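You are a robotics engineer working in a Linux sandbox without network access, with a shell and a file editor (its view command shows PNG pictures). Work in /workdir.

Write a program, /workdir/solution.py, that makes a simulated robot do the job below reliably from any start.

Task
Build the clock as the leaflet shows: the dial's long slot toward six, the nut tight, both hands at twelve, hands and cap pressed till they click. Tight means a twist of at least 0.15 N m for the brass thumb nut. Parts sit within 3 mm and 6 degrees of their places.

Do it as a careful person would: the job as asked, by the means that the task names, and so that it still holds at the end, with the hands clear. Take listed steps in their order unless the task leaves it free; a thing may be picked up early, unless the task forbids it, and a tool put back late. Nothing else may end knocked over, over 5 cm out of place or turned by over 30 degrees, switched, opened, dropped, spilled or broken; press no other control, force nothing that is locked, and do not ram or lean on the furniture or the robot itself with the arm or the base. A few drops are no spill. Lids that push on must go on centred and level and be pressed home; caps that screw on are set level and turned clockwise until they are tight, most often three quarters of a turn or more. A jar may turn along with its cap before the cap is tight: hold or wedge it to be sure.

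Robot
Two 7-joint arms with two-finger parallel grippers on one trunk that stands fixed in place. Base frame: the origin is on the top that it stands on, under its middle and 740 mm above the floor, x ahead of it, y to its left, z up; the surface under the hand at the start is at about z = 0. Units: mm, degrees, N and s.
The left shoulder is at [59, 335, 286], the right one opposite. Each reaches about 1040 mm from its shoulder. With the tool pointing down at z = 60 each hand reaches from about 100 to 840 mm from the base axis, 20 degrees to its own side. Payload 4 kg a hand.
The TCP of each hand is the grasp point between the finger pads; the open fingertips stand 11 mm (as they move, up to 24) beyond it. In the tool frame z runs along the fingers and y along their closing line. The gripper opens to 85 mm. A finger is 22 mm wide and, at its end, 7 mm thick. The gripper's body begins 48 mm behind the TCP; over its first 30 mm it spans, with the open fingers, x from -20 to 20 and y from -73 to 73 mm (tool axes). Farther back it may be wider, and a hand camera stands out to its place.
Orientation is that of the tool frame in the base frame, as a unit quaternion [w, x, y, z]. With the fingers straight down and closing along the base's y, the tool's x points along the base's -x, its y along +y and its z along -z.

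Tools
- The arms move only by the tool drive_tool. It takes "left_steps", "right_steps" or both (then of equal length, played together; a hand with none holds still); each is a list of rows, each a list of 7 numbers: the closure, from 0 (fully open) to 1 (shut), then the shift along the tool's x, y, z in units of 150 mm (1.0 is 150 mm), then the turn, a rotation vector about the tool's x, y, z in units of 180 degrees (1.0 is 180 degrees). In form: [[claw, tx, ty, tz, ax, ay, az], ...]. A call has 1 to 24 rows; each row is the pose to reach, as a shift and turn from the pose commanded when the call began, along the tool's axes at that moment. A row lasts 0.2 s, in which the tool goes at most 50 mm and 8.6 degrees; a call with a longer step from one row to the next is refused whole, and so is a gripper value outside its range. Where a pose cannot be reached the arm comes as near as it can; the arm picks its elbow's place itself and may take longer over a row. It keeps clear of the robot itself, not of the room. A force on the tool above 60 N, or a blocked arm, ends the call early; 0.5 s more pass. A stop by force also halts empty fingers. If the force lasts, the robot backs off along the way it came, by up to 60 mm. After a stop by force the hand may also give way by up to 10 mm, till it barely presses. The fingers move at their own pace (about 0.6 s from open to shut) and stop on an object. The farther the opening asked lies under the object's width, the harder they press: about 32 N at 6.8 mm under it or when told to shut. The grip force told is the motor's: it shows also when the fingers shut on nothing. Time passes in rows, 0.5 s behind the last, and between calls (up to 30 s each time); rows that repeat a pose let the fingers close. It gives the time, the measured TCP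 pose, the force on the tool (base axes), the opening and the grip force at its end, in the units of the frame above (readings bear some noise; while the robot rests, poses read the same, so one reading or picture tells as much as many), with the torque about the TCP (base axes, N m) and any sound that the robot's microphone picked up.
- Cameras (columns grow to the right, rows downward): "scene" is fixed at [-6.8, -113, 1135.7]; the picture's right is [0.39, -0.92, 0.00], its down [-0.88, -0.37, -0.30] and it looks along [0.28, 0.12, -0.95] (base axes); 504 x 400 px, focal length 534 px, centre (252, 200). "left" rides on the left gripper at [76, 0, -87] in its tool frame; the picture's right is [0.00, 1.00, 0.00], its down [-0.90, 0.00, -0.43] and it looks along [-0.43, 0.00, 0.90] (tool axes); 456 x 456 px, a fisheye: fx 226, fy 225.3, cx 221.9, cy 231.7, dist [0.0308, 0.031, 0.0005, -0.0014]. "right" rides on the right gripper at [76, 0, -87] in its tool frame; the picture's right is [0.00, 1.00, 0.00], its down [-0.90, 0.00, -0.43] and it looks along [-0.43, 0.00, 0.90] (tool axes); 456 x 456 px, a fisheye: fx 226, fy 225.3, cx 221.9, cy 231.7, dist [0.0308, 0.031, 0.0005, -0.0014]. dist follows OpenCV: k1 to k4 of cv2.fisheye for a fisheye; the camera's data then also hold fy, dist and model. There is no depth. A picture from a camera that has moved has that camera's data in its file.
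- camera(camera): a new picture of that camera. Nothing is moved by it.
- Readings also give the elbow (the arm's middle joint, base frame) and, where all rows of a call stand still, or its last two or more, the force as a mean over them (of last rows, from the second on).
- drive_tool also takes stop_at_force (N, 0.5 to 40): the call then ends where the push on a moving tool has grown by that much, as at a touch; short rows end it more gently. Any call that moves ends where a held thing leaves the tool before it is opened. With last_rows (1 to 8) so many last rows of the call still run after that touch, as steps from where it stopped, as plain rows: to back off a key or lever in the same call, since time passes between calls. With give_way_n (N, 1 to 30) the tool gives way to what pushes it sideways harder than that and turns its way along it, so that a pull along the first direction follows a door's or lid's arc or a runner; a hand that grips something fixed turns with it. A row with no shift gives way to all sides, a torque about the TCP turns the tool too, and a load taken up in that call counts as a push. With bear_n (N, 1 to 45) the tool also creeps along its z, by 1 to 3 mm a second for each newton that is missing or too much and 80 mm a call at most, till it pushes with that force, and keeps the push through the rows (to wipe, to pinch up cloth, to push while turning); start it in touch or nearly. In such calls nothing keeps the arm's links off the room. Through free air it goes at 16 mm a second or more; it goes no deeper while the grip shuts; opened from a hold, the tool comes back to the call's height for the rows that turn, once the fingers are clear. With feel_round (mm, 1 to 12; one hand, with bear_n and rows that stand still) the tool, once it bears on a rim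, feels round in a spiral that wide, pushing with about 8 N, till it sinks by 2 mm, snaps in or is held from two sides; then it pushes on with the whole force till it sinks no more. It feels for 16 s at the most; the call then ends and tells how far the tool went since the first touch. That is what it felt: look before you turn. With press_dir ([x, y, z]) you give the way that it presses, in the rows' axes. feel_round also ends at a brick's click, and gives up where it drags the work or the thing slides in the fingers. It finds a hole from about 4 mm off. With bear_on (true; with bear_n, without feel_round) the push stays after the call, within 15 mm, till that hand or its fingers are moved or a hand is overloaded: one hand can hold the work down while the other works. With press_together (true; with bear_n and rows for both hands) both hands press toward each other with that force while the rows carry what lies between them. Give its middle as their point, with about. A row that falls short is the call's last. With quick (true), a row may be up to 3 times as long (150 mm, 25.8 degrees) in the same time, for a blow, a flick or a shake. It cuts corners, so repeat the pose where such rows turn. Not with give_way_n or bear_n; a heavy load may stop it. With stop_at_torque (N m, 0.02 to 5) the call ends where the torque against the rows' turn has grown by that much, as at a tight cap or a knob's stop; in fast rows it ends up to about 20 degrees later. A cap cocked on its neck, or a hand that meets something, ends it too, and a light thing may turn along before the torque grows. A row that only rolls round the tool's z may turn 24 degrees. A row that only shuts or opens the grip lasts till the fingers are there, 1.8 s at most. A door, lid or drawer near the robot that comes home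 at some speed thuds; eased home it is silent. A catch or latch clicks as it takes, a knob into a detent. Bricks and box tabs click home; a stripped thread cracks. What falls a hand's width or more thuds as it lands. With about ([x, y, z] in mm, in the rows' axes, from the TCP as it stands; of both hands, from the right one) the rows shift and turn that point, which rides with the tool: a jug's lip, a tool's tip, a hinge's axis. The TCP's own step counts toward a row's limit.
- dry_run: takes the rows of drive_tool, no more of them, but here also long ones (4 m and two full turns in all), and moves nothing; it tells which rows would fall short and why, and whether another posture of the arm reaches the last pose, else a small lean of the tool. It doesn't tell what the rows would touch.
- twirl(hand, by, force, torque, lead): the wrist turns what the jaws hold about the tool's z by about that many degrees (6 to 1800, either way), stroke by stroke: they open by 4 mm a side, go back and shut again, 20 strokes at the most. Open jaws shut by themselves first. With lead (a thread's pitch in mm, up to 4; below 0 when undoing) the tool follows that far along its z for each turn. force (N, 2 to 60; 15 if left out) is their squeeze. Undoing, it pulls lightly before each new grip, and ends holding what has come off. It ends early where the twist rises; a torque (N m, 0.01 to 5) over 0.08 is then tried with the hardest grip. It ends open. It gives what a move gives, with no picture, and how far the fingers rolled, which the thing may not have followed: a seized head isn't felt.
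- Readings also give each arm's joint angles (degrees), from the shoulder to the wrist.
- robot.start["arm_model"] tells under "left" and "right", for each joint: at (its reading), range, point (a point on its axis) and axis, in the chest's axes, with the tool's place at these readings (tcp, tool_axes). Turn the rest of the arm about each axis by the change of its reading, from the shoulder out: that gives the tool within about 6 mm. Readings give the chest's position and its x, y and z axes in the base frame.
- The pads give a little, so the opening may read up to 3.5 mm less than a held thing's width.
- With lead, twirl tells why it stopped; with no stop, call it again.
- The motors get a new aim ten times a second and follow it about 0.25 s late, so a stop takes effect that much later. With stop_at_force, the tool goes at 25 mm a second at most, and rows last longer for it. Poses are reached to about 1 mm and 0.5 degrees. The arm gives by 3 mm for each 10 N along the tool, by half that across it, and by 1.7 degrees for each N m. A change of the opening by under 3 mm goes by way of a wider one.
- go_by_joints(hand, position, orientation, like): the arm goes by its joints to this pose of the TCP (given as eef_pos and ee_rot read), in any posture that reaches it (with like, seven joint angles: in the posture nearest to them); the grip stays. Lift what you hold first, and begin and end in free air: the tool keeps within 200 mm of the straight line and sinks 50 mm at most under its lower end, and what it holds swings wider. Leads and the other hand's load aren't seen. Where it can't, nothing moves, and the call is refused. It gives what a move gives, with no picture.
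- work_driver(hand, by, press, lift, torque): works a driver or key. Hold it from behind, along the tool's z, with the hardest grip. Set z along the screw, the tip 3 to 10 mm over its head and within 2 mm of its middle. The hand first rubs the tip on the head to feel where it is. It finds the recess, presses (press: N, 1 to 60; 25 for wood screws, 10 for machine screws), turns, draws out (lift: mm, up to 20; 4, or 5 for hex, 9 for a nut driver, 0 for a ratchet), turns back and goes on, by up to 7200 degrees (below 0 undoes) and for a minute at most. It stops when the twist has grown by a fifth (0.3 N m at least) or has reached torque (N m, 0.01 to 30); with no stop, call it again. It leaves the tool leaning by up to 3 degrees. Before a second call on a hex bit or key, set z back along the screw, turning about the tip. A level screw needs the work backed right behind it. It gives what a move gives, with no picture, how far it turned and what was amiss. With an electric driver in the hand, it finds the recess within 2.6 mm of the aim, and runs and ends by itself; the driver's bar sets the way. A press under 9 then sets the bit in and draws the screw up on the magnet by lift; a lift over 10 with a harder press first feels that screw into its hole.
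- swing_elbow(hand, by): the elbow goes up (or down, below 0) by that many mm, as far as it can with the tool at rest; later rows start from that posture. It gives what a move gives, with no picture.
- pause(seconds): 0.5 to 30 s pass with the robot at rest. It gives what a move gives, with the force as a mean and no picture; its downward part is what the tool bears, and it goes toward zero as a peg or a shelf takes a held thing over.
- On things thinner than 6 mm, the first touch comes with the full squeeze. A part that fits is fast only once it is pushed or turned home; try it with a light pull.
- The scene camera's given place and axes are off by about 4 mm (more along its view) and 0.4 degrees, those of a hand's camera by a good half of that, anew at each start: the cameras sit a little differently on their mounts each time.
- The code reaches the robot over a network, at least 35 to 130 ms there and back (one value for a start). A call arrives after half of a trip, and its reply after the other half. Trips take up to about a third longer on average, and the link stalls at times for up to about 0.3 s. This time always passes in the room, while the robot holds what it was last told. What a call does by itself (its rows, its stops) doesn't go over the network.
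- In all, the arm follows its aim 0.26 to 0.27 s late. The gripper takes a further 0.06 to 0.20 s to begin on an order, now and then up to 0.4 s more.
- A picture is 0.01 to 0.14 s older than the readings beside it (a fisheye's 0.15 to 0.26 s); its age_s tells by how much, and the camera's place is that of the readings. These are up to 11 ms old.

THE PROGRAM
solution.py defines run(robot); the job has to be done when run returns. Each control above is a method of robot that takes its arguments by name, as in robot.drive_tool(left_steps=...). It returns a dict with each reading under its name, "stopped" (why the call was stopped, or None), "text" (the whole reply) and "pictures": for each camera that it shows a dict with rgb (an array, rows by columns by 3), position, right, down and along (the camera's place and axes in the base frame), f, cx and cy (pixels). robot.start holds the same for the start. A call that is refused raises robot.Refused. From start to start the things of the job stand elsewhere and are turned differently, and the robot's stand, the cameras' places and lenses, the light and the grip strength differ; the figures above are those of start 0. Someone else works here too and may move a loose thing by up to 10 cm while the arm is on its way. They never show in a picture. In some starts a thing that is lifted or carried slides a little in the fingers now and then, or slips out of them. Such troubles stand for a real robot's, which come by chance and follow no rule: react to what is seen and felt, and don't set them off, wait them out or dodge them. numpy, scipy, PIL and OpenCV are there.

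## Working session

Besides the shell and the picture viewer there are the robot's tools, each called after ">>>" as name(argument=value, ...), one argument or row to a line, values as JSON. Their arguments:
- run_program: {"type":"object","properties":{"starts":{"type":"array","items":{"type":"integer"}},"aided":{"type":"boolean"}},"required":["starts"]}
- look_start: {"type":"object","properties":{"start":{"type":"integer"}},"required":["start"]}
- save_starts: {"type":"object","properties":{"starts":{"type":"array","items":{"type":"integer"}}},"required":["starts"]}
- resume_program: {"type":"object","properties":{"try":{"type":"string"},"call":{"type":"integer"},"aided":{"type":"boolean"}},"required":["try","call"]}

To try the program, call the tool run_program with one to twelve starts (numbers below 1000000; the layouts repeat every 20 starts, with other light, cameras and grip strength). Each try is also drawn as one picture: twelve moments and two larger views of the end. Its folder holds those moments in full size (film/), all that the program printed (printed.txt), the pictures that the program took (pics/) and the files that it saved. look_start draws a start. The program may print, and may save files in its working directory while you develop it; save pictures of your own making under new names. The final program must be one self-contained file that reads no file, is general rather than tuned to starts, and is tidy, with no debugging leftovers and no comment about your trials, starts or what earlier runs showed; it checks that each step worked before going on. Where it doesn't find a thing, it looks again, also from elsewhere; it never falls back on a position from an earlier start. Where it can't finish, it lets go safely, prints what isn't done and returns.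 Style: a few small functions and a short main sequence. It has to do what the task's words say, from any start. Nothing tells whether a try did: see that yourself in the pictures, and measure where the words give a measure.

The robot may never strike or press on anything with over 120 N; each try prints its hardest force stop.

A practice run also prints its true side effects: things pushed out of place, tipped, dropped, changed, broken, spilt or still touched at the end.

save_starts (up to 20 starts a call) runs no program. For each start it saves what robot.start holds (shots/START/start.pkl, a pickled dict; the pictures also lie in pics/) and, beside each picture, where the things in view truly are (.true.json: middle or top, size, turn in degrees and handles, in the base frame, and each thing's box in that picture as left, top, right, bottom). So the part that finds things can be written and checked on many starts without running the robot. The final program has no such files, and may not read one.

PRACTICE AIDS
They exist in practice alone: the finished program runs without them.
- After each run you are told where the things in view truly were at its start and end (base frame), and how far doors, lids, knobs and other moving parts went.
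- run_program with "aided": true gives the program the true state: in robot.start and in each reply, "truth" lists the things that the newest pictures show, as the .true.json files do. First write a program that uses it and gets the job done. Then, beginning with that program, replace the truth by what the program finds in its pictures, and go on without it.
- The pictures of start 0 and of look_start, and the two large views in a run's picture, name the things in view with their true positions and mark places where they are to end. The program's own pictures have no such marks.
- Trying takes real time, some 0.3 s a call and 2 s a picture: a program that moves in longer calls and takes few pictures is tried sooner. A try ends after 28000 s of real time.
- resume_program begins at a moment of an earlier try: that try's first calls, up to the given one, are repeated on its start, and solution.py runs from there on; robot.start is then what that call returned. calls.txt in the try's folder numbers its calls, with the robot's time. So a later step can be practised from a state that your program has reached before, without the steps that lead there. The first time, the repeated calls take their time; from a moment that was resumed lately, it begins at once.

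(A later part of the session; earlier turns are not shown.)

```bash
cd /workdir && cat src/h_handle.py
```

```text
# ---------------------------------------------------------------- picking and setting down

SLACK = 11
AROUND = np.vstack([np.zeros(3), circle(1, 0, 6), circle(2, 0, 12), np.zeros(3), circle(1.4, 0, 7), circle(3, 0, 16)])


@dataclass
class Part:
    """A loose part as measured, the height of what it rests on, and the solids about it."""
    kind: Kind
    pose: np.ndarray
    floor: float
    solids: list


@dataclass
class Held:
    """A part in the fingers, its pose in the tool frame, and their opening when they took it."""
    kind: Kind
    grip: np.ndarray
    width: float


def settled(bench, kind, views, at):
    """A measured pose made to agree with what the part rests on, and that thing's height."""
    lowest = apply(at, kind.points)[:, 2].min()
    floor = bench.floor(at[:3, 3]) or BOARD_TOP * (lowest > 5.5)
    foot = DIMPLE_FLOOR if kind in NUMERALS and floor == BOARD_TOP else floor
    if kind in NUMERALS and norm((apply(bench.back, SOCKETS) - at[:3, 3])[:, :2]).min() < 3:
        foot = SOCKET_FLOOR
    if tilt_of(at) < 1 and abs(lowest - foot) < 6:
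        return refine(kind, views, shifted(at, (foot - at[2, 3]) * Z), rise=0.01)[0], floor
    if tilt_of(at) > 1 and not kind.has_blade:
        at = aimed(turned([bearing(at[:3, 2])], [tilt_of(at)], [0])[0], apply(at, kind.middle), kind.middle)
    return shifted(at, np.clip(floor - lowest, -2, 3) * Z), floor


def has_glint(views, at):
    """Whether a standing bead's upper end shows a small bright spot, as its dome does and its flat foot doesn't."""
    for view in views:
        points, rgb, _ = plan_view(view, apply(at, 18 * Z), 8, 0.5)
        spots = ndimage.white_tophat(rgb.min(-1), 9)
        if spots[norm(points - apply(at, 18 * Z)) < 4.5].max() > 14:
            return True
    return False


def which_way_round(bench, arm, kind, at, views):
    """A part's pose with its foot at the right end.  The nut's faces look alike: it lies as it was last put down."""
    middle, flipped = apply(at, kind.middle), at @ kind.flip
    up, down = sorted((at, flipped), key=tilt_of)
    if kind.has_blade and tilt_of(up) < 20:
        views = two_looks(bench, arm, middle, across=at[:3, 0])
        up = up if up is at else refine(kind, views, levelled(up, up[2, 3]))[0]
        (_, upright), (down, inverted) = (refine(kind, views, guess, tipping=5) for guess in (up, down))
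        print('   faces', round(upright, 2), round(inverted, 2), tilt_of(at).round(), [abs(90 - angle_between(v.origin - middle, at[:3, 0])).round() for v in views])  # DEBUG
        return down if inverted > upright + 0.02 else up
    if kind is NUT:
        return min(at, flipped, key=lambda way: angle_between(way[:3, 2], bench.nut_axis + Z / 3))
    if kind not in NUMERALS:
        return at
    if tilt_of(up) > 30:
        views = two_looks(bench, arm, middle, across=at[:3, 2])
        fits = [refine(kind, views, guess, tipping=10) for guess in (at, flipped)]
        print('   ends', [round(float(f[1]), 2) for f in fits], [abs(90 - angle_between(v.origin - middle, at[:3, 2])).round() for v in views])  # DEBUG
        return max(fits, key=lambda fit: fit[1])[0]
    return up if has_glint(views, up) or has_glint(two_looks(bench, arm, middle, others=views), up) else down


def inspect(bench, kind, point):
    """Measures the part of this kind that lies about here; None if there is none."""
    arm = bench.take(nearest_arm(bench, point))
    if abs(arm.width - LOOKING_WIDTH) > 8:
        arm.open(LOOKING_WIDTH)
    views = two_looks(bench, arm, point)
    at = measure(kind, views, point)
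    print('   saw', kind.name, arm.name, point.round(), None if at is None else (at[:3, 3].round(1), tilt_of(at).round()), [tuple(map(float, d)) for d in DEBUG[-4:] if len(d) == 3 and np.isscalar(d[0])]); DEBUG.clear()  # DEBUG
    bench.notice(views, point, 140)
    if at is None:
        bench.sightings = [s for s in bench.sightings if s.kind is not kind or norm(s.point - point) > 12]
        return None
    at, floor = settled(bench, kind, views, which_way_round(bench, arm, kind, at, views))
    middle = apply(at, kind.middle)
    bench.forget(middle)
    wood = [cell for half, step, inner in ((48, 4, kind.radius + 2), (108, 12, 52))
            for cell in boards(views, middle, half, step) if norm(cell[:2] - middle[:2]) > inner]
    return Part(kind, at, floor, bench.solids(middle) + wood)


def strays(bench, kind):
    """The places on the dial that look most like this part."""
    arm, centre = bench.take(clock_arm(bench)), bench.back[:3, 3] + DIAL_TOP * Z + kind.middle
    views = two_looks(bench, arm, centre, 45)
    poses, scores = match(kind, views, centre, upright_attitudes(kind)[::2], 60, 0)
    return [Sighting(kind, apply(poses[scores.argmax()], kind.centre), views)]


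def find_part(bench, kind):
    """Looks closely at the likeliest places of a part, and over the whole table again if it is at none."""
    def promise(sighting):
        on_clock = sighting.likeness > 0.5 and bench.floor(sighting.point) > 0
        return sighting.likeness + 0.3 * on_clock + 0.06 * bench.whim()

    for _ in range(3):
        for _ in range(5):
            best = max((s for s in bench.sightings if s.kind is kind and s.likeness > 0.38), key=promise, default=None)
            if best is None:
                break
            bench.sightings.remove(best)
            part = inspect(bench, kind, best.point)
            if part:
                return part
        survey(bench)
        bench.notice(bench.overviews)
        bench.sightings += strays(bench, kind)
    raise Trouble(f'no {kind.name} is to be found')


def grasp(spin, lean, height, slide, width):
    """A tool pose in a part's frame: the edge of the fingertips crosses the part's axis at this height."""
    return aimed(pointing(spin, lean, spin), height * Z, (-slide, 0, tip_reach(width)))


def working_grasps(kind):
    """Grasps with which a part can be fitted: tool poses in its frame, their widths and their costs."""
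    for spin, lean in itertools.product(range(0, 360, 15), [0] if kind is NUT else [0, 12, -12, 24, -24]):
        over_blade = kind.has_blade and abs(wrap(spin, 180)) > 20
        height = kind.tips + 1.3 * over_blade + 5 * np.sin(np.radians(abs(lean)))
        cost = abs(lean) / 4 + 3 * over_blade + kind.has_blade * abs(spin - 180) / 45
        if not over_blade or abs(lean) < 20:
            yield grasp(spin, lean, height, 6 * np.sign(lean), 2 * kind.radius), 2 * kind.radius, cost


def righting_grasps(kind, tilt):
    """Grasps that serve to stand up a part that lies at this tilt."""
    width, leans = 2 * kind.radius, (0, 15, -15, 25, -25, 35, -35, 45, -45, 55, -55)
    upper_end = kind.flip if tilt > 120 and not kind.has_blade else np.eye(4)
    for spin, lean, share, slide in itertools.product(range(0, 360, 15), leans, (0.2, 0.35, 0.5), (-6, -3, 0, 3, 6)):
        if not kind.has_blade or abs(wrap(spin, 180)) < 20:
            yield upper_end @ grasp(spin, lean, share * kind.height, slide, width), width, 6 * share + abs(slide) / 4
    if kind.has_blade:
        yield from side_grasps(kind)
        for way, lean in itertools.product((1, -1), (0, 40, 45, 55, 60)):
            corner = (-11 * way * (lean > 0), 0, tip_reach(width))
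            yield kind.flip @ aimed(pointing(90 - 90 * way, lean), Z - 3 * X, corner), width, 0


def side_grasps(kind):
    """Grasps of a part that lies on its side: by its two faces, and across its axis."""
    for spin, slide, depth in itertools.product(range(0, 360, 15), (-6, 0, 6), (3.5, 0, -2)[:1 + 2 * kind.has_blade]):
        options = [(pose(turn=spin * Z) @ pose(turn=side * X), kind.height) for side in (90, -90)]
        if not kind.has_blade:
            options += [(pointing(spin, lean, spin), 2 * kind.radius) for lean in (70, -70, 90, -90, 110, -110)]
        for attitude, width in options:
            yield aimed(attitude, kind.middle, (slide, 0, tip_reach(width) - depth)), width, abs(slide) / 4 + depth / 4


def choose_grasps(bench, arm, part, grasps, seats, seat_costs):
    """For one arm, the cost of each grasp with which to bring a part to one of the seats."""
    grasps, widths, costs = grasps
    tools, totals, seat = part.pose @ grasps, np.full(len(costs), np.inf), seats[0, :3, 3]
    usable = np.flatnonzero(np.isfinite(costs) & (arm.side * tools[:, 1, 3] > -360))
    if len(usable):
        flatness = np.maximum(grasps[usable, :3, 2] @ seats[:, 2, :3].T + 0.57, 0)
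        reach = costs[usable] + effort(arm, from_above(tools[usable])) + (seat_costs + 40 * flatness).min(1)
        for k in np.argsort(reach)[:min(np.isfinite(reach).sum(), 120)]:
            i, steep = usable[k], flatness[k] <= max(flatness[k].min(), 0.45)
            drops, drop_costs = seats[steep] @ grasps[i], np.broadcast_to(seat_costs, len(seats))[steep]
            drop_costs = drop_costs + crowding(drops, widths[i] + 6, bench.solids(seat), bench.floor(seat) - 1)
            best = np.argsort(drop_costs)[:48]
            totals[i] = costs[i] + (drop_costs[best] + effort(arm, from_above(drops[best]))).min()
    return totals


def pick(bench, part, grasps, seats, seat_costs):
    """Picks a part up so that it can be brought to one of the seats.

    Returns the arm that holds it, or None where no grasp serves.
    """
    grasps, widths, costs = map(np.array, zip(*grasps))
    tools = part.pose @ grasps
    costs = costs + lean_of(tools) / 15 + 10 * np.abs(tools[:, 2, 1]) + 2 * bench.whim(len(costs))
    for width in set(widths):
        costs[widths == width] += crowding(tools[widths == width], width + SLACK, part.solids, part.floor)
    totals = {arm: choose_grasps(bench, arm, part, (grasps, widths, costs), seats, seat_costs) for arm in bench.arms}
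    least = {arm: (totals[arm] + effort(arm, from_above(tools))).min() + arm.is_parked + 2 * bench.whim()
             for arm in totals}
    arm = min(least, key=least.get)
    if not np.isfinite(least[arm]):
        return None
    i = go(bench.take(arm), from_above(tools), totals[arm], part.solids)
    print('   pick', arm.name, 'lean', lean_of(tools[i]).round(), 'yaw', bearing(-tools[i, :3, 0]).round(), 'cost', totals[arm][i].round(1))  # DEBUG
    take_hold(arm, part, tools[i], widths[i])
    arm.line(shifted(arm.aim, max(seats[0, 2, 3] + 32 - part.floor, 45) * Z), 10)
    check_hold(arm)
    return arm


def take_hold(arm, part, tool, width):
    """Comes straight down to a pose and shuts the fingers on a part that is this wide."""
    arm.open(width + SLACK)
    arm.line(shifted(tool, 22 * Z), 15, stop_at_force=5)
    if arm.line(tool, 2, stop_at_force=4) and arm.miss(tool) > 3:
        print('   miss', (arm.tool - tool)[:3, 3], arm.read('contact_force'))  # DEBUG
        raise Trouble(f'the fingers met something beside the {part.kind.name}')
    arm.open(0)
    print('   width', arm.width, width)  # DEBUG
    if abs(arm.width - width) > 2:
        raise Trouble(f'the {part.kind.name} is not in the fingers')
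    grip = inverse(arm.tool) @ part.pose
    grip[1, 3] -= apply(grip, part.kind.middle)[1]
    arm.held = Held(part.kind, grip, arm.width)


def check_hold(arm):
    if abs(arm.width - arm.held.width) > 2:
        raise Trouble(f'the {arm.held.kind.name} slipped in the fingers')


def let_go(arm, rise=45):
    arm.held = None
    arm.open(arm.width + 9)
    arm.line(shifted(arm.aim, rise * Z), 10)


def free_spots(bench, kind, point):
    """The two best places on the bare table, in both arms' reach, for a part from here; and the solids about."""
    spots = grid(np.arange(130, 480, 20), np.arange(-260, 261, 20), [0])
    spots = spots[np.all([np.abs(norm((spots - arm.shoulder)[:, :2]) - 490) < 200 for arm in bench.arms], 0)]
    solids = bench.solids() + boards(bench.overviews, np.array([300, 0, 0]), 340, 12)
    room = np.minimum(distance_to(solids, spots), distance_to(ROBOT_SOLIDS, spots + 100 * Z) - 70)
    way = norm(spots - point)
    costs = way / 20 + 15 * (way < 40) + 8 * bench.whim(len(spots)) - np.minimum(room, 45 + kind.span)
    return spots[np.argsort(costs)[:2]], solids


def resting_attitudes(kind, at):
    """Attitudes from which a part falls upright or at least gets nearer to that, each with its cost."""
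    axis, tilt = unit(np.cross(at[:3, 2] + 1e-3 * X, Z)), tilt_of(at)
    if tilt > 120 and kind.has_blade:
        return [(pose(turn=-pitch * Y), pitch - 66) for pitch in (66, 72, 76)] + [(kind.flip, 50)]
    if tilt > 120:
        return [(pose(turn=90 * X) @ spin, 5) for spin in SPINS[::2]] + [(kind.flip, 50)]
    topples = np.degrees(np.arctan(2 * kind.radius / kind.height))
    tilts = {share * (topples - 12): 12 * share for share in (0, 0.4, 0.8) if share * topples <= tilt}
    tilts |= {tilt: 30} if tilt > 20 else {}
    return [(pose(turn=(tilt - left) * axis) @ aimed(at, np.zeros(3)), cost) for left, cost in tilts.items()]


def resting_places(bench, kind, at):
    """Poses on the bare table at which to let go of a part, and their costs."""
    spots, solids = free_spots(bench, kind, at[:3, 3])
    seats, costs = [], []
    for (attitude, cost), spot in itertools.product(resting_attitudes(kind, at), spots):
        poses = aimed(SPINS @ attitude, spot, kind.middle)
        points = apply(poses, kind.points)
        cramped = np.maximum(20 - distance_to(solids, points * [1, 1, 0]).min(1), 0)
        for drop in (1.5, 4, 7, 11, 15):
            seats.append(shifted(poses, (drop - points[..., 2].min()) * Z))
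            costs.append(cost * CHANCE.uniform(1, 1.2, len(poses)) + drop + cramped)
    return np.concatenate(seats), np.concatenate(costs)


def set_down(bench, arm, seats, costs):
    """Puts the held part down at one of these poses, and notes it there."""
    kind, tools = arm.held.kind, seats @ inverse(arm.held.grip)
    costs = costs + lean_of(tools) / 15 + crowding(tools, arm.width + 6, bench.solids(), -0.7)
    i = go(arm, from_above(tools), costs, bench.solids())
    print('   down', arm.name, seats[i, :3, 3], 'tilt', tilt_of(seats[i]).round(), 'lean', lean_of(tools[i]).round())  # DEBUG
    arm.line(shifted(tools[i], 10 * Z), 15, stop_at_force=5)
    arm.line(tools[i], 1, stop_at_force=3)
    arm.held = None
    arm.open(arm.width + (14 if abs(tools[i, 2, 1]) < 0.3 else 6))
    arm.line(arm.aim @ pose(-40 * Z), 5)
    arm.line(shifted(arm.aim, 25 * Z), 10)
    bench.expect(kind, apply(seats[i], kind.centre))
    if kind is NUT:
        bench.nut_axis = seats[i, :3, 2]


def drag(bench, touches, step, solids, floor):
    """Sets the shut fingertips on one of these points of a thing, and draws it along by a step."""
    tools = np.concatenate([aimed(ATTITUDES, touch, (0, 0, tip_reach(0))) for touch in touches])
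    routes = np.stack([shifted(tools, 45 * Z), tools, shifted(tools, step)], 1)
    costs = lean_of(tools) / 4 + crowding(routes[:, 1:], 0, solids, floor).sum(1)
    arm = bench.take(min(bench.arms, key=lambda arm: (costs + effort(arm, routes)).min()))
    arm.open(0)
    tool = tools[go(arm, routes, costs, solids if bench.dial_is_on else bench.solids())]
    arm.line(shifted(tool, 14 * Z), 10, stop_at_force=4)
    arm.line(shifted(tool, -5 * Z), 1, stop_at_force=2.5)
    print('   drag', arm.name, step.round(), lean_of(tool).round(), (arm.tool - tool)[:3, 3], arm.read('contact_force'))  # DEBUG
    arm.line(shifted(arm.aim, step), norm(step) / 22, bear_n=4)
    print('   dragged', (arm.tool - tool)[:3, 3], arm.read('contact_force'))  # DEBUG
    arm.line(shifted(arm.aim, 45 * Z), 10)


def drag_clear(bench, part):
    """Draws a part that has no room for a grasp to where there is more."""
    kind, top = part.kind, apply(part.pose, part.kind.middle)
    steps = circle(36, 0, 24)
    room = distance_to(part.solids, top + np.linspace(0.2, 1, 5)[:, None, None] * steps).clip(max=40).sum(0)
    step = steps[np.argmax(room + 10 * bench.whim(len(steps)))]
    top[2] = apply(part.pose, kind.pieces[0])[:, 2].max()
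    drag(bench, [top, top + 4 * unit(step)], step, part.solids, part.floor)
    bench.expect(kind, apply(part.pose, kind.centre) + step / 2)


def fetch(bench, kind, seats):
    """Gets a part into a hand that can bring it to one of these poses on the back; returns that arm.

    A part that lies badly is first drawn clear, or stood up on the bare table.
    """
    for _ in range(6):
        part = find_part(bench, kind)
        tilt = tilt_of(part.pose)
        arm = tilt < 20 and pick(bench, part, working_grasps(kind), bench.back @ seats, 0)
        if arm:
            return arm
        places = resting_places(bench, kind, part.pose)
        arm = pick(bench, part, righting_grasps(kind, tilt), *places) or pick(bench, part, side_grasps(kind), *places)
        if arm:
            set_down(bench, arm, *places)
        else:
            drag_clear(bench, part)
    raise Trouble(f'the {kind.name} does not come to lie well for a grasp')


def line_up(bench, arm, seats, hover):
    """Holds a part over its seat and measures both in one picture; returns the tool pose that seats it."""
    held = arm.held
    for _ in range(3):
        tools, seat = bench.back @ seats @ inverse(held.grip), apply(bench.back, seats[0, :3, 3])
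        off_centre = norm((apply(tools, CAMERA[None])[:, 0] - bench.back[:3, 3])[:, :2])
        costs = off_centre / 40 + crowding(shifted(tools, 4 * Z), arm.width + 9, bench.solids(seat), bench.floor(seat))
        i = go(arm, from_above(tools, hover), costs, bench.solids())
        check_hold(arm)
        view = arm.look()
        if see_back(bench, [view]):
            seen, share = measure_held(held.kind, view, held.grip)
            print('   held', held.kind.name, seen[:3, 3] - held.grip[:3, 3], turn_of(seen @ inverse(held.grip)), round(share, 2))  # DEBUG
            if share > 0.48 and abs(apply(seen, held.kind.middle)[1]) < 2.3:
                held.grip = seen
            return bench.back @ seats[i] @ inverse(held.grip)
        find_back(bench, arm)
    raise Trouble('the back is not to be seen')


def lower(goals, offsets, force, slack):
    """Lowers a held part to these poses of the hands, with one offset after another where it is stopped.

    Returns the offset with which it came within `slack` of the goal, or None.
    """
    def short():
        return np.mean([arm.tool[2, 3] - goal[2, 3] for arm, goal in goals.items()])

    height = short()
    for offset in offsets:
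        move({arm: shifted(goal, offset + height * Z) for arm, goal in goals.items()}, 4)
        move({arm: shifted(goal, offset) for arm, goal in goals.items()}, force / 6, stop_at_force=force)
        print('   lower', offset[:2], round(short(), 1), *[(a.tool[:2, 3] - goals[a][:2, 3], a.read('contact_force')) for a in goals])  # DEBUG
        if short() < slack:
            return offset
        height = short() + 2
        move({arm: shifted(goal, offset + height * Z) for arm, goal in goals.items()}, 3)
    return None
```

```bash
cd /workdir && cat src/j_main.py; cat t/e68.py; cat t/h.py; cat t/rs.py
```

```text
# ---------------------------------------------------------------- nut, beads, hands and cap

NUT_START, PITCH, TIGHT = 45.5, 1.25, 0.17
MEETS = {HOUR: 54.5, MINUTE: 66.3, CAP: 66.3}
HOME = {NUT: DIAL_TOP, HOUR: 47.9, MINUTE: 54.3, CAP: 61.0}


def see_on_shaft(bench, arm, kind):
    """The pose, in the back's frame, of this part on the shaft; None if it isn't there."""
    foot = (HOME[kind] + 3) * Z
    for _ in range(3):
        views = two_looks(bench, arm, bench.back[:3, 3] + foot + kind.middle, 10)
        if see_back(bench, views):
            attitudes = bench.back @ upright_attitudes(kind)
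            centre = apply(bench.back, foot + kind.centre)
            poses, scores = match(kind, views, centre, attitudes, 14 if kind.has_blade else 3)
            at, share = refine(kind, views, poses[scores.argmax()])
            at = inverse(bench.back) @ at
            print('   on shaft', kind.name, at[:3, 3], bearing(at[:3, 0]).round(1), round(share, 2), round(float(scores.max()), 2))  # DEBUG
            is_there = min(share, scores.max()) > 0.4 and norm(at[:2, 3]) < 3 and at[2, 3] > HOME[kind] - 5
            return at if is_there else None
        find_back(bench, arm)
    raise Trouble('the back is not to be seen')


def reach_on_shaft(bench, arm, kind, at):
    """Brings the open fingers down about a part on the shaft."""
    arm.open(2 * kind.radius + SLACK)
    spins = turned([-15, 0, 15, 165, 180, 195], [0], [0]) if kind.has_blade else SPINS
    tools = bench.back @ pose(at[2, 3] * Z) @ spins @ grasp(bearing(at[:3, 0]), 0, kind.tips + 1, 0, 2 * kind.radius)
    arm.line(tools[go(arm, from_above(tools), 0, bench.solids())], 2, stop_at_force=4)


def take_off(bench, arm, kind, at):
    """Pulls lightly at a part on the shaft; tells whether it came off, and then keeps it in the fingers."""
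    reach_on_shaft(bench, arm, kind, at)
    arm.open(0)
    arm.held, top = Held(kind, inverse(arm.tool) @ bench.back @ at, arm.width), shifted(arm.aim, 40 * Z)
    for _ in range(12):
        arm.line(shifted(arm.aim, Z))
        print('   pull', arm.tool[2, 3].round(1), arm.read('contact_force'))  # DEBUG
        if arm.read('contact_force')[2] < -4:
            arm.line(shifted(top, -40 * Z))
            let_go(arm)
            return False
    arm.line(top, 3)
    return True


@contextmanager
def back_held(bench, arm):
    """Keeps the back from turning, with the edge of a shut hand's fingertips wedged into an empty socket."""
    centre, sockets = bench.back[:3, 3], apply(bench.back, SOCKETS + SOCKET_FLOOR * Z)
    tools = np.array([aimed(pointing(side + 90 + 90 * way, lean, side), socket, (11 * way, 0, tip_reach(0)))
                      for socket in sockets for side in bearing(socket - centre) + np.arange(-30, 31, 15)
                      for way in (1, -1) for lean in (35, 42, 50)])
    other_hand = [solid(centre, 200, radius=118, bottom=125), solid(centre, 420, radius=90, bottom=90)]
    costs = lean_of(tools) / 10 + crowding(shifted(tools, 8 * Z), 0, bench.solids() + other_hand, BACK_TOP)
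    costs += 2 * bench.whim(len(tools)) - arm.side * (tools[:, 1, 3] - centre[1]) / 15
    bench.take(arm).open(0)
    tool = tools[go(arm, from_above(tools), costs, bench.solids())]
    try:
        arm.line(shifted(tool, 10 * Z), 8, stop_at_force=4)
        arm.line(shifted(tool, -4 * Z), 1, stop_at_force=4)
        print('   hold', arm.name, (tool[:3, 3] - centre), lean_of(tool).round(), (arm.tool - tool)[:3, 3], arm.read('contact_force'))  # DEBUG
        if abs(arm.tool[2, 3] - tool[2, 3]) > 3:
            raise Trouble('the fingertips are not in a socket')
        press(bench, arm, tool[2, 3] - 12, 15)
        yield
    finally:
        arm.line(shifted(arm.aim, 60 * Z), 8)


def stroke(arm, way):
    """One hard stroke on the nut, clockwise or back; returns the twist with which it resisted."""
    start, twists = arm.aim, []
    arm.open(0)
    while len(twists) < 8 and max(twists, default=0) < 3 * TIGHT:
        arm.roll(6 * way)
        twists.append(way * arm.read('ft_torque')[2])
    print('   stroke', ' '.join(f'{t:.2f}' for t in twists), round(arm.width, 1), arm.other.read('contact_force'))  # DEBUG
    if arm.width < 2 * NUT.radius - 4:
        raise Trouble('the nut is not in the fingers')
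    arm.open(2 * NUT.radius + 8)
    arm.line(start)
    return np.mean(sorted(twists)[-2:])


def wring(bench, arm, way):
    """Turns the seated nut hard while the other hand holds the back; tells whether it resisted as a tight one does."""
    with back_held(bench, arm.other):
        reach_on_shaft(bench, arm, NUT, pose((DIAL_TOP - 0.5) * Z))
        arm.roll(-24 * way)
        twists = [stroke(arm, way) for _ in range(4)]
        let_go(arm, 60)
    bench.take(arm)
    return max(twists[1:]) > TIGHT


def screw(arm, turns):
    """Runs the nut down by whole turns; tells whether it came to its seat."""
    for _ in range(turns):
        reply = arm.call('twirl', hand=arm.name, by=360, force=15, torque=0.2, lead=PITCH)
        arm.aim, arm.claw = arm.tool, 1 - arm.width / 85
        print('   twirl', arm.tool[:3, 3], arm.read('ft_torque'), reply['stopped'])  # DEBUG
        if reply['stopped']:
            break
    let_go(arm)
    return 'torque' in str(reply['stopped'])


def start_nut(bench):
    """Sets the nut on the thread and gives it a first turn."""
    seats = shifted(SPINS, NUT_START * Z)
    arm = fetch(bench, NUT, seats)
    tool = line_up(bench, arm, seats, 32)
    arm.line(shifted(tool, 24 * Z), 5)
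    if lower({arm: shifted(tool, -0.5 * Z)}, AROUND, 4, 5) is None:
        raise Trouble('the nut does not go over the shaft')
    arm.held = None
    arm.open(arm.width + 7)
    arm.line(aimed(pointing(bearing(-tool[:3, 0])), bench.back[:3, 3] + arm.aim[2, 3] * Z))
    screw(arm, 1)


def fit_nut(bench):
    """Screws the nut on and tightens it; where the dial has turned with it, loosens it and begins again."""
    if not bench.setbacks or see_on_shaft(bench, bench.take(clock_arm(bench)), NUT) is None:
        start_nut(bench)
    arm = bench.take(clock_arm(bench))
    seated = tight = False
    for _ in range(10):
        nut = see_on_shaft(bench, arm, NUT)
        if nut is None:
            raise Trouble('the nut is not on the shaft')
        height = max(nut[2, 3] - DIAL_TOP, 0)
        if not seated or height > 2.5:
            reach_on_shaft(bench, arm, NUT, nut)
            seated = screw(arm, int(height / PITCH) + 2)
            if not seated and height < 2.5 and take_off(bench, arm, NUT, nut):
                arm.held.grip = arm.held.grip @ NUT.flip
                raise Trouble('the nut is upside down and does not take the thread')
        elif abs(dial_error(bench, arm)) > 4:
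            wring(bench, arm, -1)
            set_dial(bench)
            seated = tight = False
        elif tight:
            return bench.mounted.append(NUT)
        else:
            tight = wring(bench, arm, 1)
    raise Trouble('the nut does not come tight')


def shows_seated(bench, view, hour):
    """Whether a picture shows this hour's bead upright in its socket."""
    kind, socket = NUMERALS[hour], bench.back @ pose(SOCKETS[hour])
    seat = shifted(socket, SOCKET_FLOOR * Z)
    _, scores = match(kind, [view], apply(seat, kind.centre), seat[None], 3, 0)
    at, share = fit_pose([view], lambda *seen: silhouette([SEATED_BEAD], *seen, kind.mix), socket,
                         (3, 3, 0.01, 0.01, 0.01, 0.01), reaches=(3, 2, 1.5, 1.5))
    print('   socket', hour, (at - socket)[:2, 3], round(float(scores[0]), 2), round(share, 2))  # DEBUG
    return scores[0] > 0.55 and share > 0.66 and norm((at - socket)[:2, 3]) < 1.8


def is_in_socket(bench, arm, hour, lead, *views):
    """Whether the pictures that show this hour's bead seated outnumber the others by a lead; takes more as needed."""
    views, votes = list(views), 0
    for k in range(5):
        if len(views) == k:
            views.append(look_at(arm, apply(bench.back, SOCKETS[hour] + BACK_TOP * Z), bench.solids(), others=views))
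        if not see_back(bench, views[-1:]):
            find_back(bench, arm)
            continue
        votes += 1 if shows_seated(bench, views[-1], hour) else -1
        if not -2 < votes < lead:
            break
    return votes > 0


def fit_bead(bench, hour):
    kind = NUMERALS[hour]
    if bench.setbacks and is_in_socket(bench, bench.take(clock_arm(bench)), hour, 2):
        return bench.filled.append(hour)
    seats = shifted(SPINS, SOCKETS[hour] + SOCKET_FLOOR * Z)
    arm = fetch(bench, kind, seats)
    tool = line_up(bench, arm, seats, 30)
    arm.line(shifted(tool, 10 * Z), 4, stop_at_force=6)
    offset = lower({arm: tool}, 1.2 * AROUND[:7], 8, 2.3)
    if offset is None:
        raise Trouble(f'the {kind.name} does not go into its socket')
    let_go(arm, 40)
    if not is_in_socket(bench, arm, hour, 1 + offset.any(), arm.look()):
        raise Trouble(f'the {kind.name} is not in its socket')
    bench.filled.append(hour)


def press(bench, arm, lowest, hardest):
    """Pushes down in small steps till a part clicks, the tool is this low or the push this hard."""
    while not bench.clicked and arm.aim[2, 3] > lowest and arm.read('contact_force')[2] < hardest:
        if arm.line(shifted(arm.aim, -0.7 * Z)):
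            break
        print('    press', round(arm.tool[2, 3] - lowest, 1), arm.read('contact_force'))  # DEBUG


def thread_on(bench, kind):
    """Puts a hand or the cap over the end of its shaft and pushes it down."""
    seats = shifted(SPINS[:1 if kind.has_blade else None], HOME[kind] * Z)
    arm = fetch(bench, kind, seats)
    bench.shared['sounds'] = ''
    tool = line_up(bench, arm, seats, 78 - HOME[kind])
    arm.line(shifted(tool, (SHAFT_TOP + 3 - HOME[kind]) * Z), 5)
    depth = min(MEETS[kind] - HOME[kind] - 2.3, 4)
    if lower({arm: shifted(tool, (MEETS[kind] - HOME[kind] - depth) * Z)}, 0.8 * AROUND, 2.5, depth - 1.8) is None:
        raise Trouble(f'the {kind.name} does not go over its shaft')
    press(bench, arm, tool[2, 3] - 6, 14)
    let_go(arm)


def press_home(bench, arm, kind, at):
    """Presses a part on the shaft down with the fingertips, one on each side of the pin."""
    arm.open(7)
    top = bench.back[:3, 3] + (HOME[kind] + kind.height) * Z
    tools = aimed(SPINS @ pointing(0), top, (0, 0, tip_reach(7)))
    tool = tools[go(arm, from_above(tools), 0, bench.solids())]
    arm.line(shifted(tool, (max(at[2, 3] - HOME[kind], 0) + 4) * Z), 3, stop_at_force=4)
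    press(bench, arm, tool[2, 3] - 10, 16)
    arm.line(shifted(arm.aim, 45 * Z), 10)


def turn_hand(bench, arm, kind, at):
    """Turns a clock hand on its shaft to twelve."""
    reach_on_shaft(bench, arm, kind, at)
    arm.open(0)
    arm.line(arm.aim @ pose(turn=bearing(at[:3, 0]) * Z))
    let_go(arm)


def fit_on_shaft(bench, kind):
    """Fits a clock hand or the cap, and mends its angle and its seat till both are right."""
    if not bench.setbacks:
        bench.shared['sounds'] = ''
    if not bench.setbacks or see_on_shaft(bench, bench.take(clock_arm(bench)), kind) is None:
        thread_on(bench, kind)
    arm, presses = bench.take(clock_arm(bench)), 0
    for _ in range(7):
        at = see_on_shaft(bench, arm, kind)
        if at is None:
            raise Trouble(f'the {kind.name} is not on the shaft')
        if abs(bearing(at[:3, 0])) > 3:
            turn_hand(bench, arm, kind, at)
        elif not bench.clicked and presses < 2:
            press_home(bench, arm, kind, at)
            presses += 1
        elif bench.clicked or not take_off(bench, arm, kind, at):
            return bench.mounted.append(kind)
        else:
            break
    raise Trouble(f'the {kind.name} does not click home at twelve')


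# ---------------------------------------------------------------- the whole job

def free_hands(bench):
    """Lifts the hands off the work and puts down what they still hold."""
    for arm in bench.arms:
        if arm.held is None or arm.width < 2:
            arm.held = None
            arm.open(max(arm.width + 6, 20))
    move({arm: shifted(arm.aim, np.clip(130 - arm.aim[2, 3], 0, 70) * Z) for arm in bench.arms}, 8)
    for arm in bench.arms:
        if arm.held:
            set_down(bench, bench.take(arm), *resting_places(bench, arm.held.kind, arm.tool @ arm.held.grip))


def persist(bench, step, *arguments):
    """Does a step; after trouble, frees the hands, looks over the table and begins it anew."""
    for bench.setbacks in range(8):
        try:
            if bench.setbacks:
                free_hands(bench)
            if bench.setbacks and bench.sightings:
                survey(bench)
                bench.notice(bench.overviews)
            step(bench, *arguments)
            return True
        except Exception as trouble:
            if not isinstance(trouble, Trouble): import traceback; print(traceback.format_exc())  # DEBUG
            print(f'Trouble: {trouble}.')
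    return False


def stand_clear(bench):
    free_hands(bench)
    for arm in bench.arms:
        park(arm, bench.solids())


BEAD_ORDER = (0, 3, 6, 9, 1, 2, 4, 5, 7, 8, 10, 11)
STEPS = [('finding the parts', get_bearings),
         ('the dial on the shaft', fit_dial),
         ('the long slot toward six', set_dial),
         ('the nut tight', fit_nut),
         *[(f'the {NUMERALS[hour].name} at {hour or 12}', fit_bead, hour) for hour in BEAD_ORDER],
         *[(f'the {kind.name}', fit_on_shaft, kind) for kind in (HOUR, MINUTE, CAP)]]


def run(robot):
    bench = Bench(robot)
    left = list(STEPS)
    while left and persist(bench, *left[0][1:]):
        print('== done', left[0][0], bench.shared['reply']['time'])  # DEBUG
        left.pop(0)
    persist(bench, stand_clear)
    print('Not done: ' + ', '.join(step[0] for step in left) + '.' if left else 'The clock is built.')
class Dropped(BaseException): pass
def run(robot):
    global line_up_dial
    B=Bench(robot); persist(B,get_bearings)
    rng=np.random.default_rng(int(abs(B.stand[1])*7+B.back[0,3]*100))
    real=line_up_dial
    shares=list((rng.uniform(0,1/3)+np.arange(3)/3)[rng.permutation(3)]*0.9+0.1)
    def drop(bench,hands,at,grip):
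        s=shares.pop(0); p=B.stand+(B.back[:3,3]-B.stand)*s
        there=level(*p[:2],bearing(at[:3,0]),90); carry_dial(hands,at,there)
        move(hands.poses(there@pose(turn=rng.uniform(-4,4,3)),12),12)
        r=robot.camera(camera='scene')
        builtins.print('drop',round(s,2),[(t['centre'],t['tilt']) for t in r.get('truth',[]) if 'dial' in t['name']],B.shared['reply']['time'])
        print('== drop',round(s,2),[(t['centre'],t['tilt']) for t in r.get('truth',[]) if 'dial' in t['name']])
        raise Dropped
    first=0
    while True:
        line_up_dial=drop if shares else real
        for B.setbacks in range(first,6):
            try:
                if B.setbacks: free_hands(B); survey(B); B.notice(B.overviews)
                fit_dial(B); builtins.print('dial on',B.shared['reply']['time']); return
            except Trouble as t: print(f'Trouble: {t}')
            except Dropped: break
        else:
            builtins.print('GAVE UP'); return
        first=1
import builtins, time
np.set_printoptions(precision=1,suppress=True,linewidth=160)
_log=open('log.txt','a')
def print(*a):
    builtins.print(*a,file=_log,flush=True)
    if str(a[0]).startswith(('Trouble','Not done','The clock')): builtins.print(*a, f'[cpu {time.process_time():.0f}]')
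def tr(a,key): print([(t['name'],t['centre'],t['yaw'],t['tilt']) for t in a.shared['reply'].get('truth',[]) if key in t['name']])
import re
def resumed(robot, rundir, back=None, stand=None, widths=None):
    pics=robot.start.setdefault('pictures',{})
    for n in ('left','right'):
        if n not in pics: pics[n]=robot.camera(camera=n)['pictures'][n]
    B=Bench(robot)
    log=open(f'/workdir/runs/{rundir}/log.txt').read()
    for a in B.arms:
        a.mount[:]=eval(re.findall(r'cal '+a.name+r' (\[[^\]]*\])',log)[-1]); a.claw=1-a.width/85 if a.read('finger_force')<5 else 1.0
    if back: B.back=level(*back)
    if stand: B.stand=np.array([*stand,36.]); B.dial=pose(B.stand)
    return B
```

```bash
cd /workdir && grep -h "cal " runs/05[37]_*/log.txt runs/062_*/log.txt runs/068_*/log.txt | awk '{print $(NF-1)}' | sort -n | uniq -c | head -30; for s in 6 7; do echo "--- $s"; grep -v "squeeze\|closing\|back \|lower" runs/068_start$s/log.txt | cut -c1-200 | head -60; done; cat t/q3.py; ls runs/068_start7/
```

```text
      1 0.45
      1 0.68
      2 0.71
      1 0.74
      3 0.76
      1 0.77
      2 0.78
      1 0.8
      3 0.81
      2 0.82
      2 0.83
      2 0.84
      3 0.85
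      7 0.86
      1 0.87
      2 0.88
      2 0.89
      3 0.9
      6 0.91
      3 0.92
      8 0.93
      4 0.94
      2 0.95
      2 0.96
      4 0.97
      2 0.98
--- 6
   spot (array([ 316., -446.,   36.]), np.float64(0.0)) 2.47
   cal right [0.26, -0.54, 1.9, -0.59, -0.06, -0.01] [ 252.3 -130. ] 0.2 0.98 0.48
   cal left [1.66, 1.65, -2.46, -0.41, -0.02, -0.0] [ 251.2 -129.8] -0.2 0.93 0.55
   spot (array([ 316., -446.,   36.]), np.float64(0.0)) 1.71
   dial [ 314.5 -444.5   35.8] 0.3 0.7 0.73
   cradle [array([105.,  18.,  13.]), array([285.,  18.,  13.])] 20
== drop 0.92 [([257.0, -156.0, 56.0], 26)]
   spot (array([ 260., -150.,   48.]), np.float64(0.0)) 1.36
   spot (array([ 257. , -153.9,   45.9]), np.float64(24.0)) 1.51
   dial [ 256.4 -155.3   53.7] 15.3 26.7 0.88
   cradle [array([155.,  22.,  12.]), array([355.,   0.,   6.])] 0
== drop 0.32 [([298.0, -344.0, 47.0], 18), ([258.0, -415.0, 22.0], 0)]
   spot (array([ 292., -330.,   12.]), np.float64(0.0)) 2.97
   spot (array([ 292., -327.,   12.]), np.float64(0.0)) 1.71
   dial [ 293.8 -329.1   15.4] 8.3 2.1 0.78
   shove left [-47.6 -27.5   0. ] [-0.3 -0.1  0.1] [0.6 0.2 0. ]
Trouble: the hands had no room beside the dial
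   spot (array([ 256., -354.,   12.]), np.float64(0.0)) 2.68
   spot (array([ 253., -351.,   12.]), np.float64(0.0)) 1.6
   dial [ 254.2 -353.9   15.6] 15.2 2.6 0.88
   shove left [  0. -55.   0.] [ 0.3 -0.7  0.4] [1.6 0.6 3.4]
Trouble: the hands had no room beside the dial
   spot (array([ 256., -402.,   12.]), np.float64(0.0)) 3.43
   spot (array([ 256., -399.,   12.]), np.float64(0.0)) 1.64
   dial [ 255.9 -401.3   15.3] 15.5 2.8 0.88
   shove left [  0. -55.   0.] [ 0.2 -0.6  0.5] [0.8 0.3 1. ]
Trouble: the hands had no room beside the dial
   spot (array([ 256., -450.,   12.]), np.float64(0.0)) 3.77
   spot (array([ 256., -447.,   12.]), np.float64(0.0)) 1.72
   dial [ 256.2 -448.8   15.7] 15.7 2.8 0.86
   cradle [array([80., 15.,  7.]), array([260. ,   0. ,  -0.8])] 40
     ~ drive_tool None stopped in row 6 (right hand): the force on the tool changed by as muc
Trouble: the fingers met something beside the dial
   spot (array([ 256., -446.,   12.]), np.float64(0.0)) 2.43
   spot (array([ 256., -449.,   12.]), np.float64(0.0)) 1.65
   dial [ 256.  -448.6   15.5] 15.6 3.0 0.9
   cradle [array([90., 22.,  7.]), array([275. ,   0. ,  -0.8])] 20
     ~ drive_tool None stopped in row 4 (right hand): the force on the tool changed by as muc
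Trouble: the fingers met something beside the dial
--- 7
   spot (array([ 412., -494.,   36.]), np.float64(0.0)) 2.1
   cal right [-1.62, 0.51, 5.5, -0.29, -0.15, -0.01] [ 350.4 -178.7] 0.0 0.86 0.47
   cal left [0.34, 2.56, -1.05, -0.1, -0.12, -0.01] [ 350.8 -179.9] -0.6 0.97 0.41
   spot (array([ 415., -494.,   36.]), np.float64(0.0)) 1.58
   dial [ 412.9 -493.1   36. ] 0.2 0.5 0.81
   cradle [array([105.,  22.,  12.]), array([285.,  18.,  13.])] -0.762624269380467
== drop 0.25 [([395.0, -413.0, 28.0], 11)]
   spot (array([ 396., -410.,   24.]), np.float64(0.0)) 2.48
   spot (array([ 396. , -410.8,   24.1]), np.float64(12.0)) 1.8
   dial [ 395.2 -411.6   25.7] -1.2 11.6 0.89
   shove right [-42.1  35.4   0. ] [ 0.2 -0.7  1. ] [ 0.4  0.1 -0.2]
Trouble: the hands had no room beside the dial
   spot (array([ 392., -410.,   24.]), np.float64(0.0)) 2.34
   spot (array([ 392. , -405. ,   22.8]), np.float64(12.0)) 1.68
   dial [ 392.2 -406.3   24.5] -3.5 11.8 0.83
   shove right [-42.1  35.4   0. ] [ 0.3 -0.2  0.1] [ 0.  -0.2  0.1]
Trouble: the hands had no room beside the dial
   spot (array([ 384., -398.,   12.]), np.float64(0.0)) 1.76
   spot (array([ 384. , -393. ,   22.8]), np.float64(12.0)) 1.71
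   dial [ 382.6 -393.7   22.6] -6.8 10.8 0.81
   cradle [array([185. ,   0. ,  -0.8]), array([380.,   0.,   6.])] 6.1865939896352415
Trouble: the dial slipped from the hands
   spot (array([ 400., -270.,   12.]), np.float64(0.0)) 1.73
   spot (array([ 394., -270.,   12.]), np.float64(0.0)) 1.07
   dial [ 395.2 -270.7   17.1] 18.6 0.5 0.58
     ~ drive_tool None stopped in row 20 (right hand): the force on the tool changed by as mu
     ~ drive_tool None stopped in row 11 (right hand): the force on the tool changed by as mu
   shove right [-27.5  47.6   0. ] [ 15.5 -25.9   6.7] [-0.8  0.2  3.6]
Trouble: the hands had no room beside the dial
   spot (array([ 392., -246.,   12.]), np.float64(0.0)) 1.69
   spot (array([ 386., -252.,   12.]), np.float64(0.0)) 0.85
   dial [ 385.7 -251.3   19.2] 18.0 2.7 0.53
   cradle [array([120. ,   0. ,  -0.8]), array([310.,   0.,   2.])] 0
Trouble: the dial slipped from the hands
from dd import *
import time
def bench_for(n,back,stand):
    F=Fake(n); B=Bench(F); B.back=level(*back); B.stand=np.array([*stand,36.]); B.dial=pose(B.stand); return B
def board(stand): return [solid((stand[0]-60,stand[1]+35),12,(120,135))]
for n in (0,2,6,7,8,13,15,16,17):
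    T=truth(n); c,yaw=backof(T); st=tfind(T,'dial')['centre'][:2]
    B=bench_for(n,(c[0],c[1],yaw),st); t=time.time()
    h,turn=choose_cradle(B,pose((*st,36)),0.0,B.solids(B.stand)+board(st))
    print(n,st,h and [x.tolist() for x in h.hands.values()],turn,round(time.time()-t,1))
B=bench_for(16,(351.5,-30,0),(413,-345)); B.sightings=[Sighting(NUT,np.array([425,-206,10.]),[],3)]
for at in (pose((408,-290,31.4),15*unit(np.cross(Z,[-19,67,0]))),pose((381,-117,25.5),6.8*unit(np.cross(Z,[30,-88,0]))),pose((388,-177,22)),pose((400,-235,12)),pose((330,-110,32),25*X)):
    h,turn=choose_cradle(B,at,0.0,B.solids(at[:3,3])+board((413,-345)))
    print(at[:3,3],h and [x.tolist() for x in h.hands.values()],turn)
calls.txt
film
film.png
log.txt
pics
printed.txt
solution.py
```

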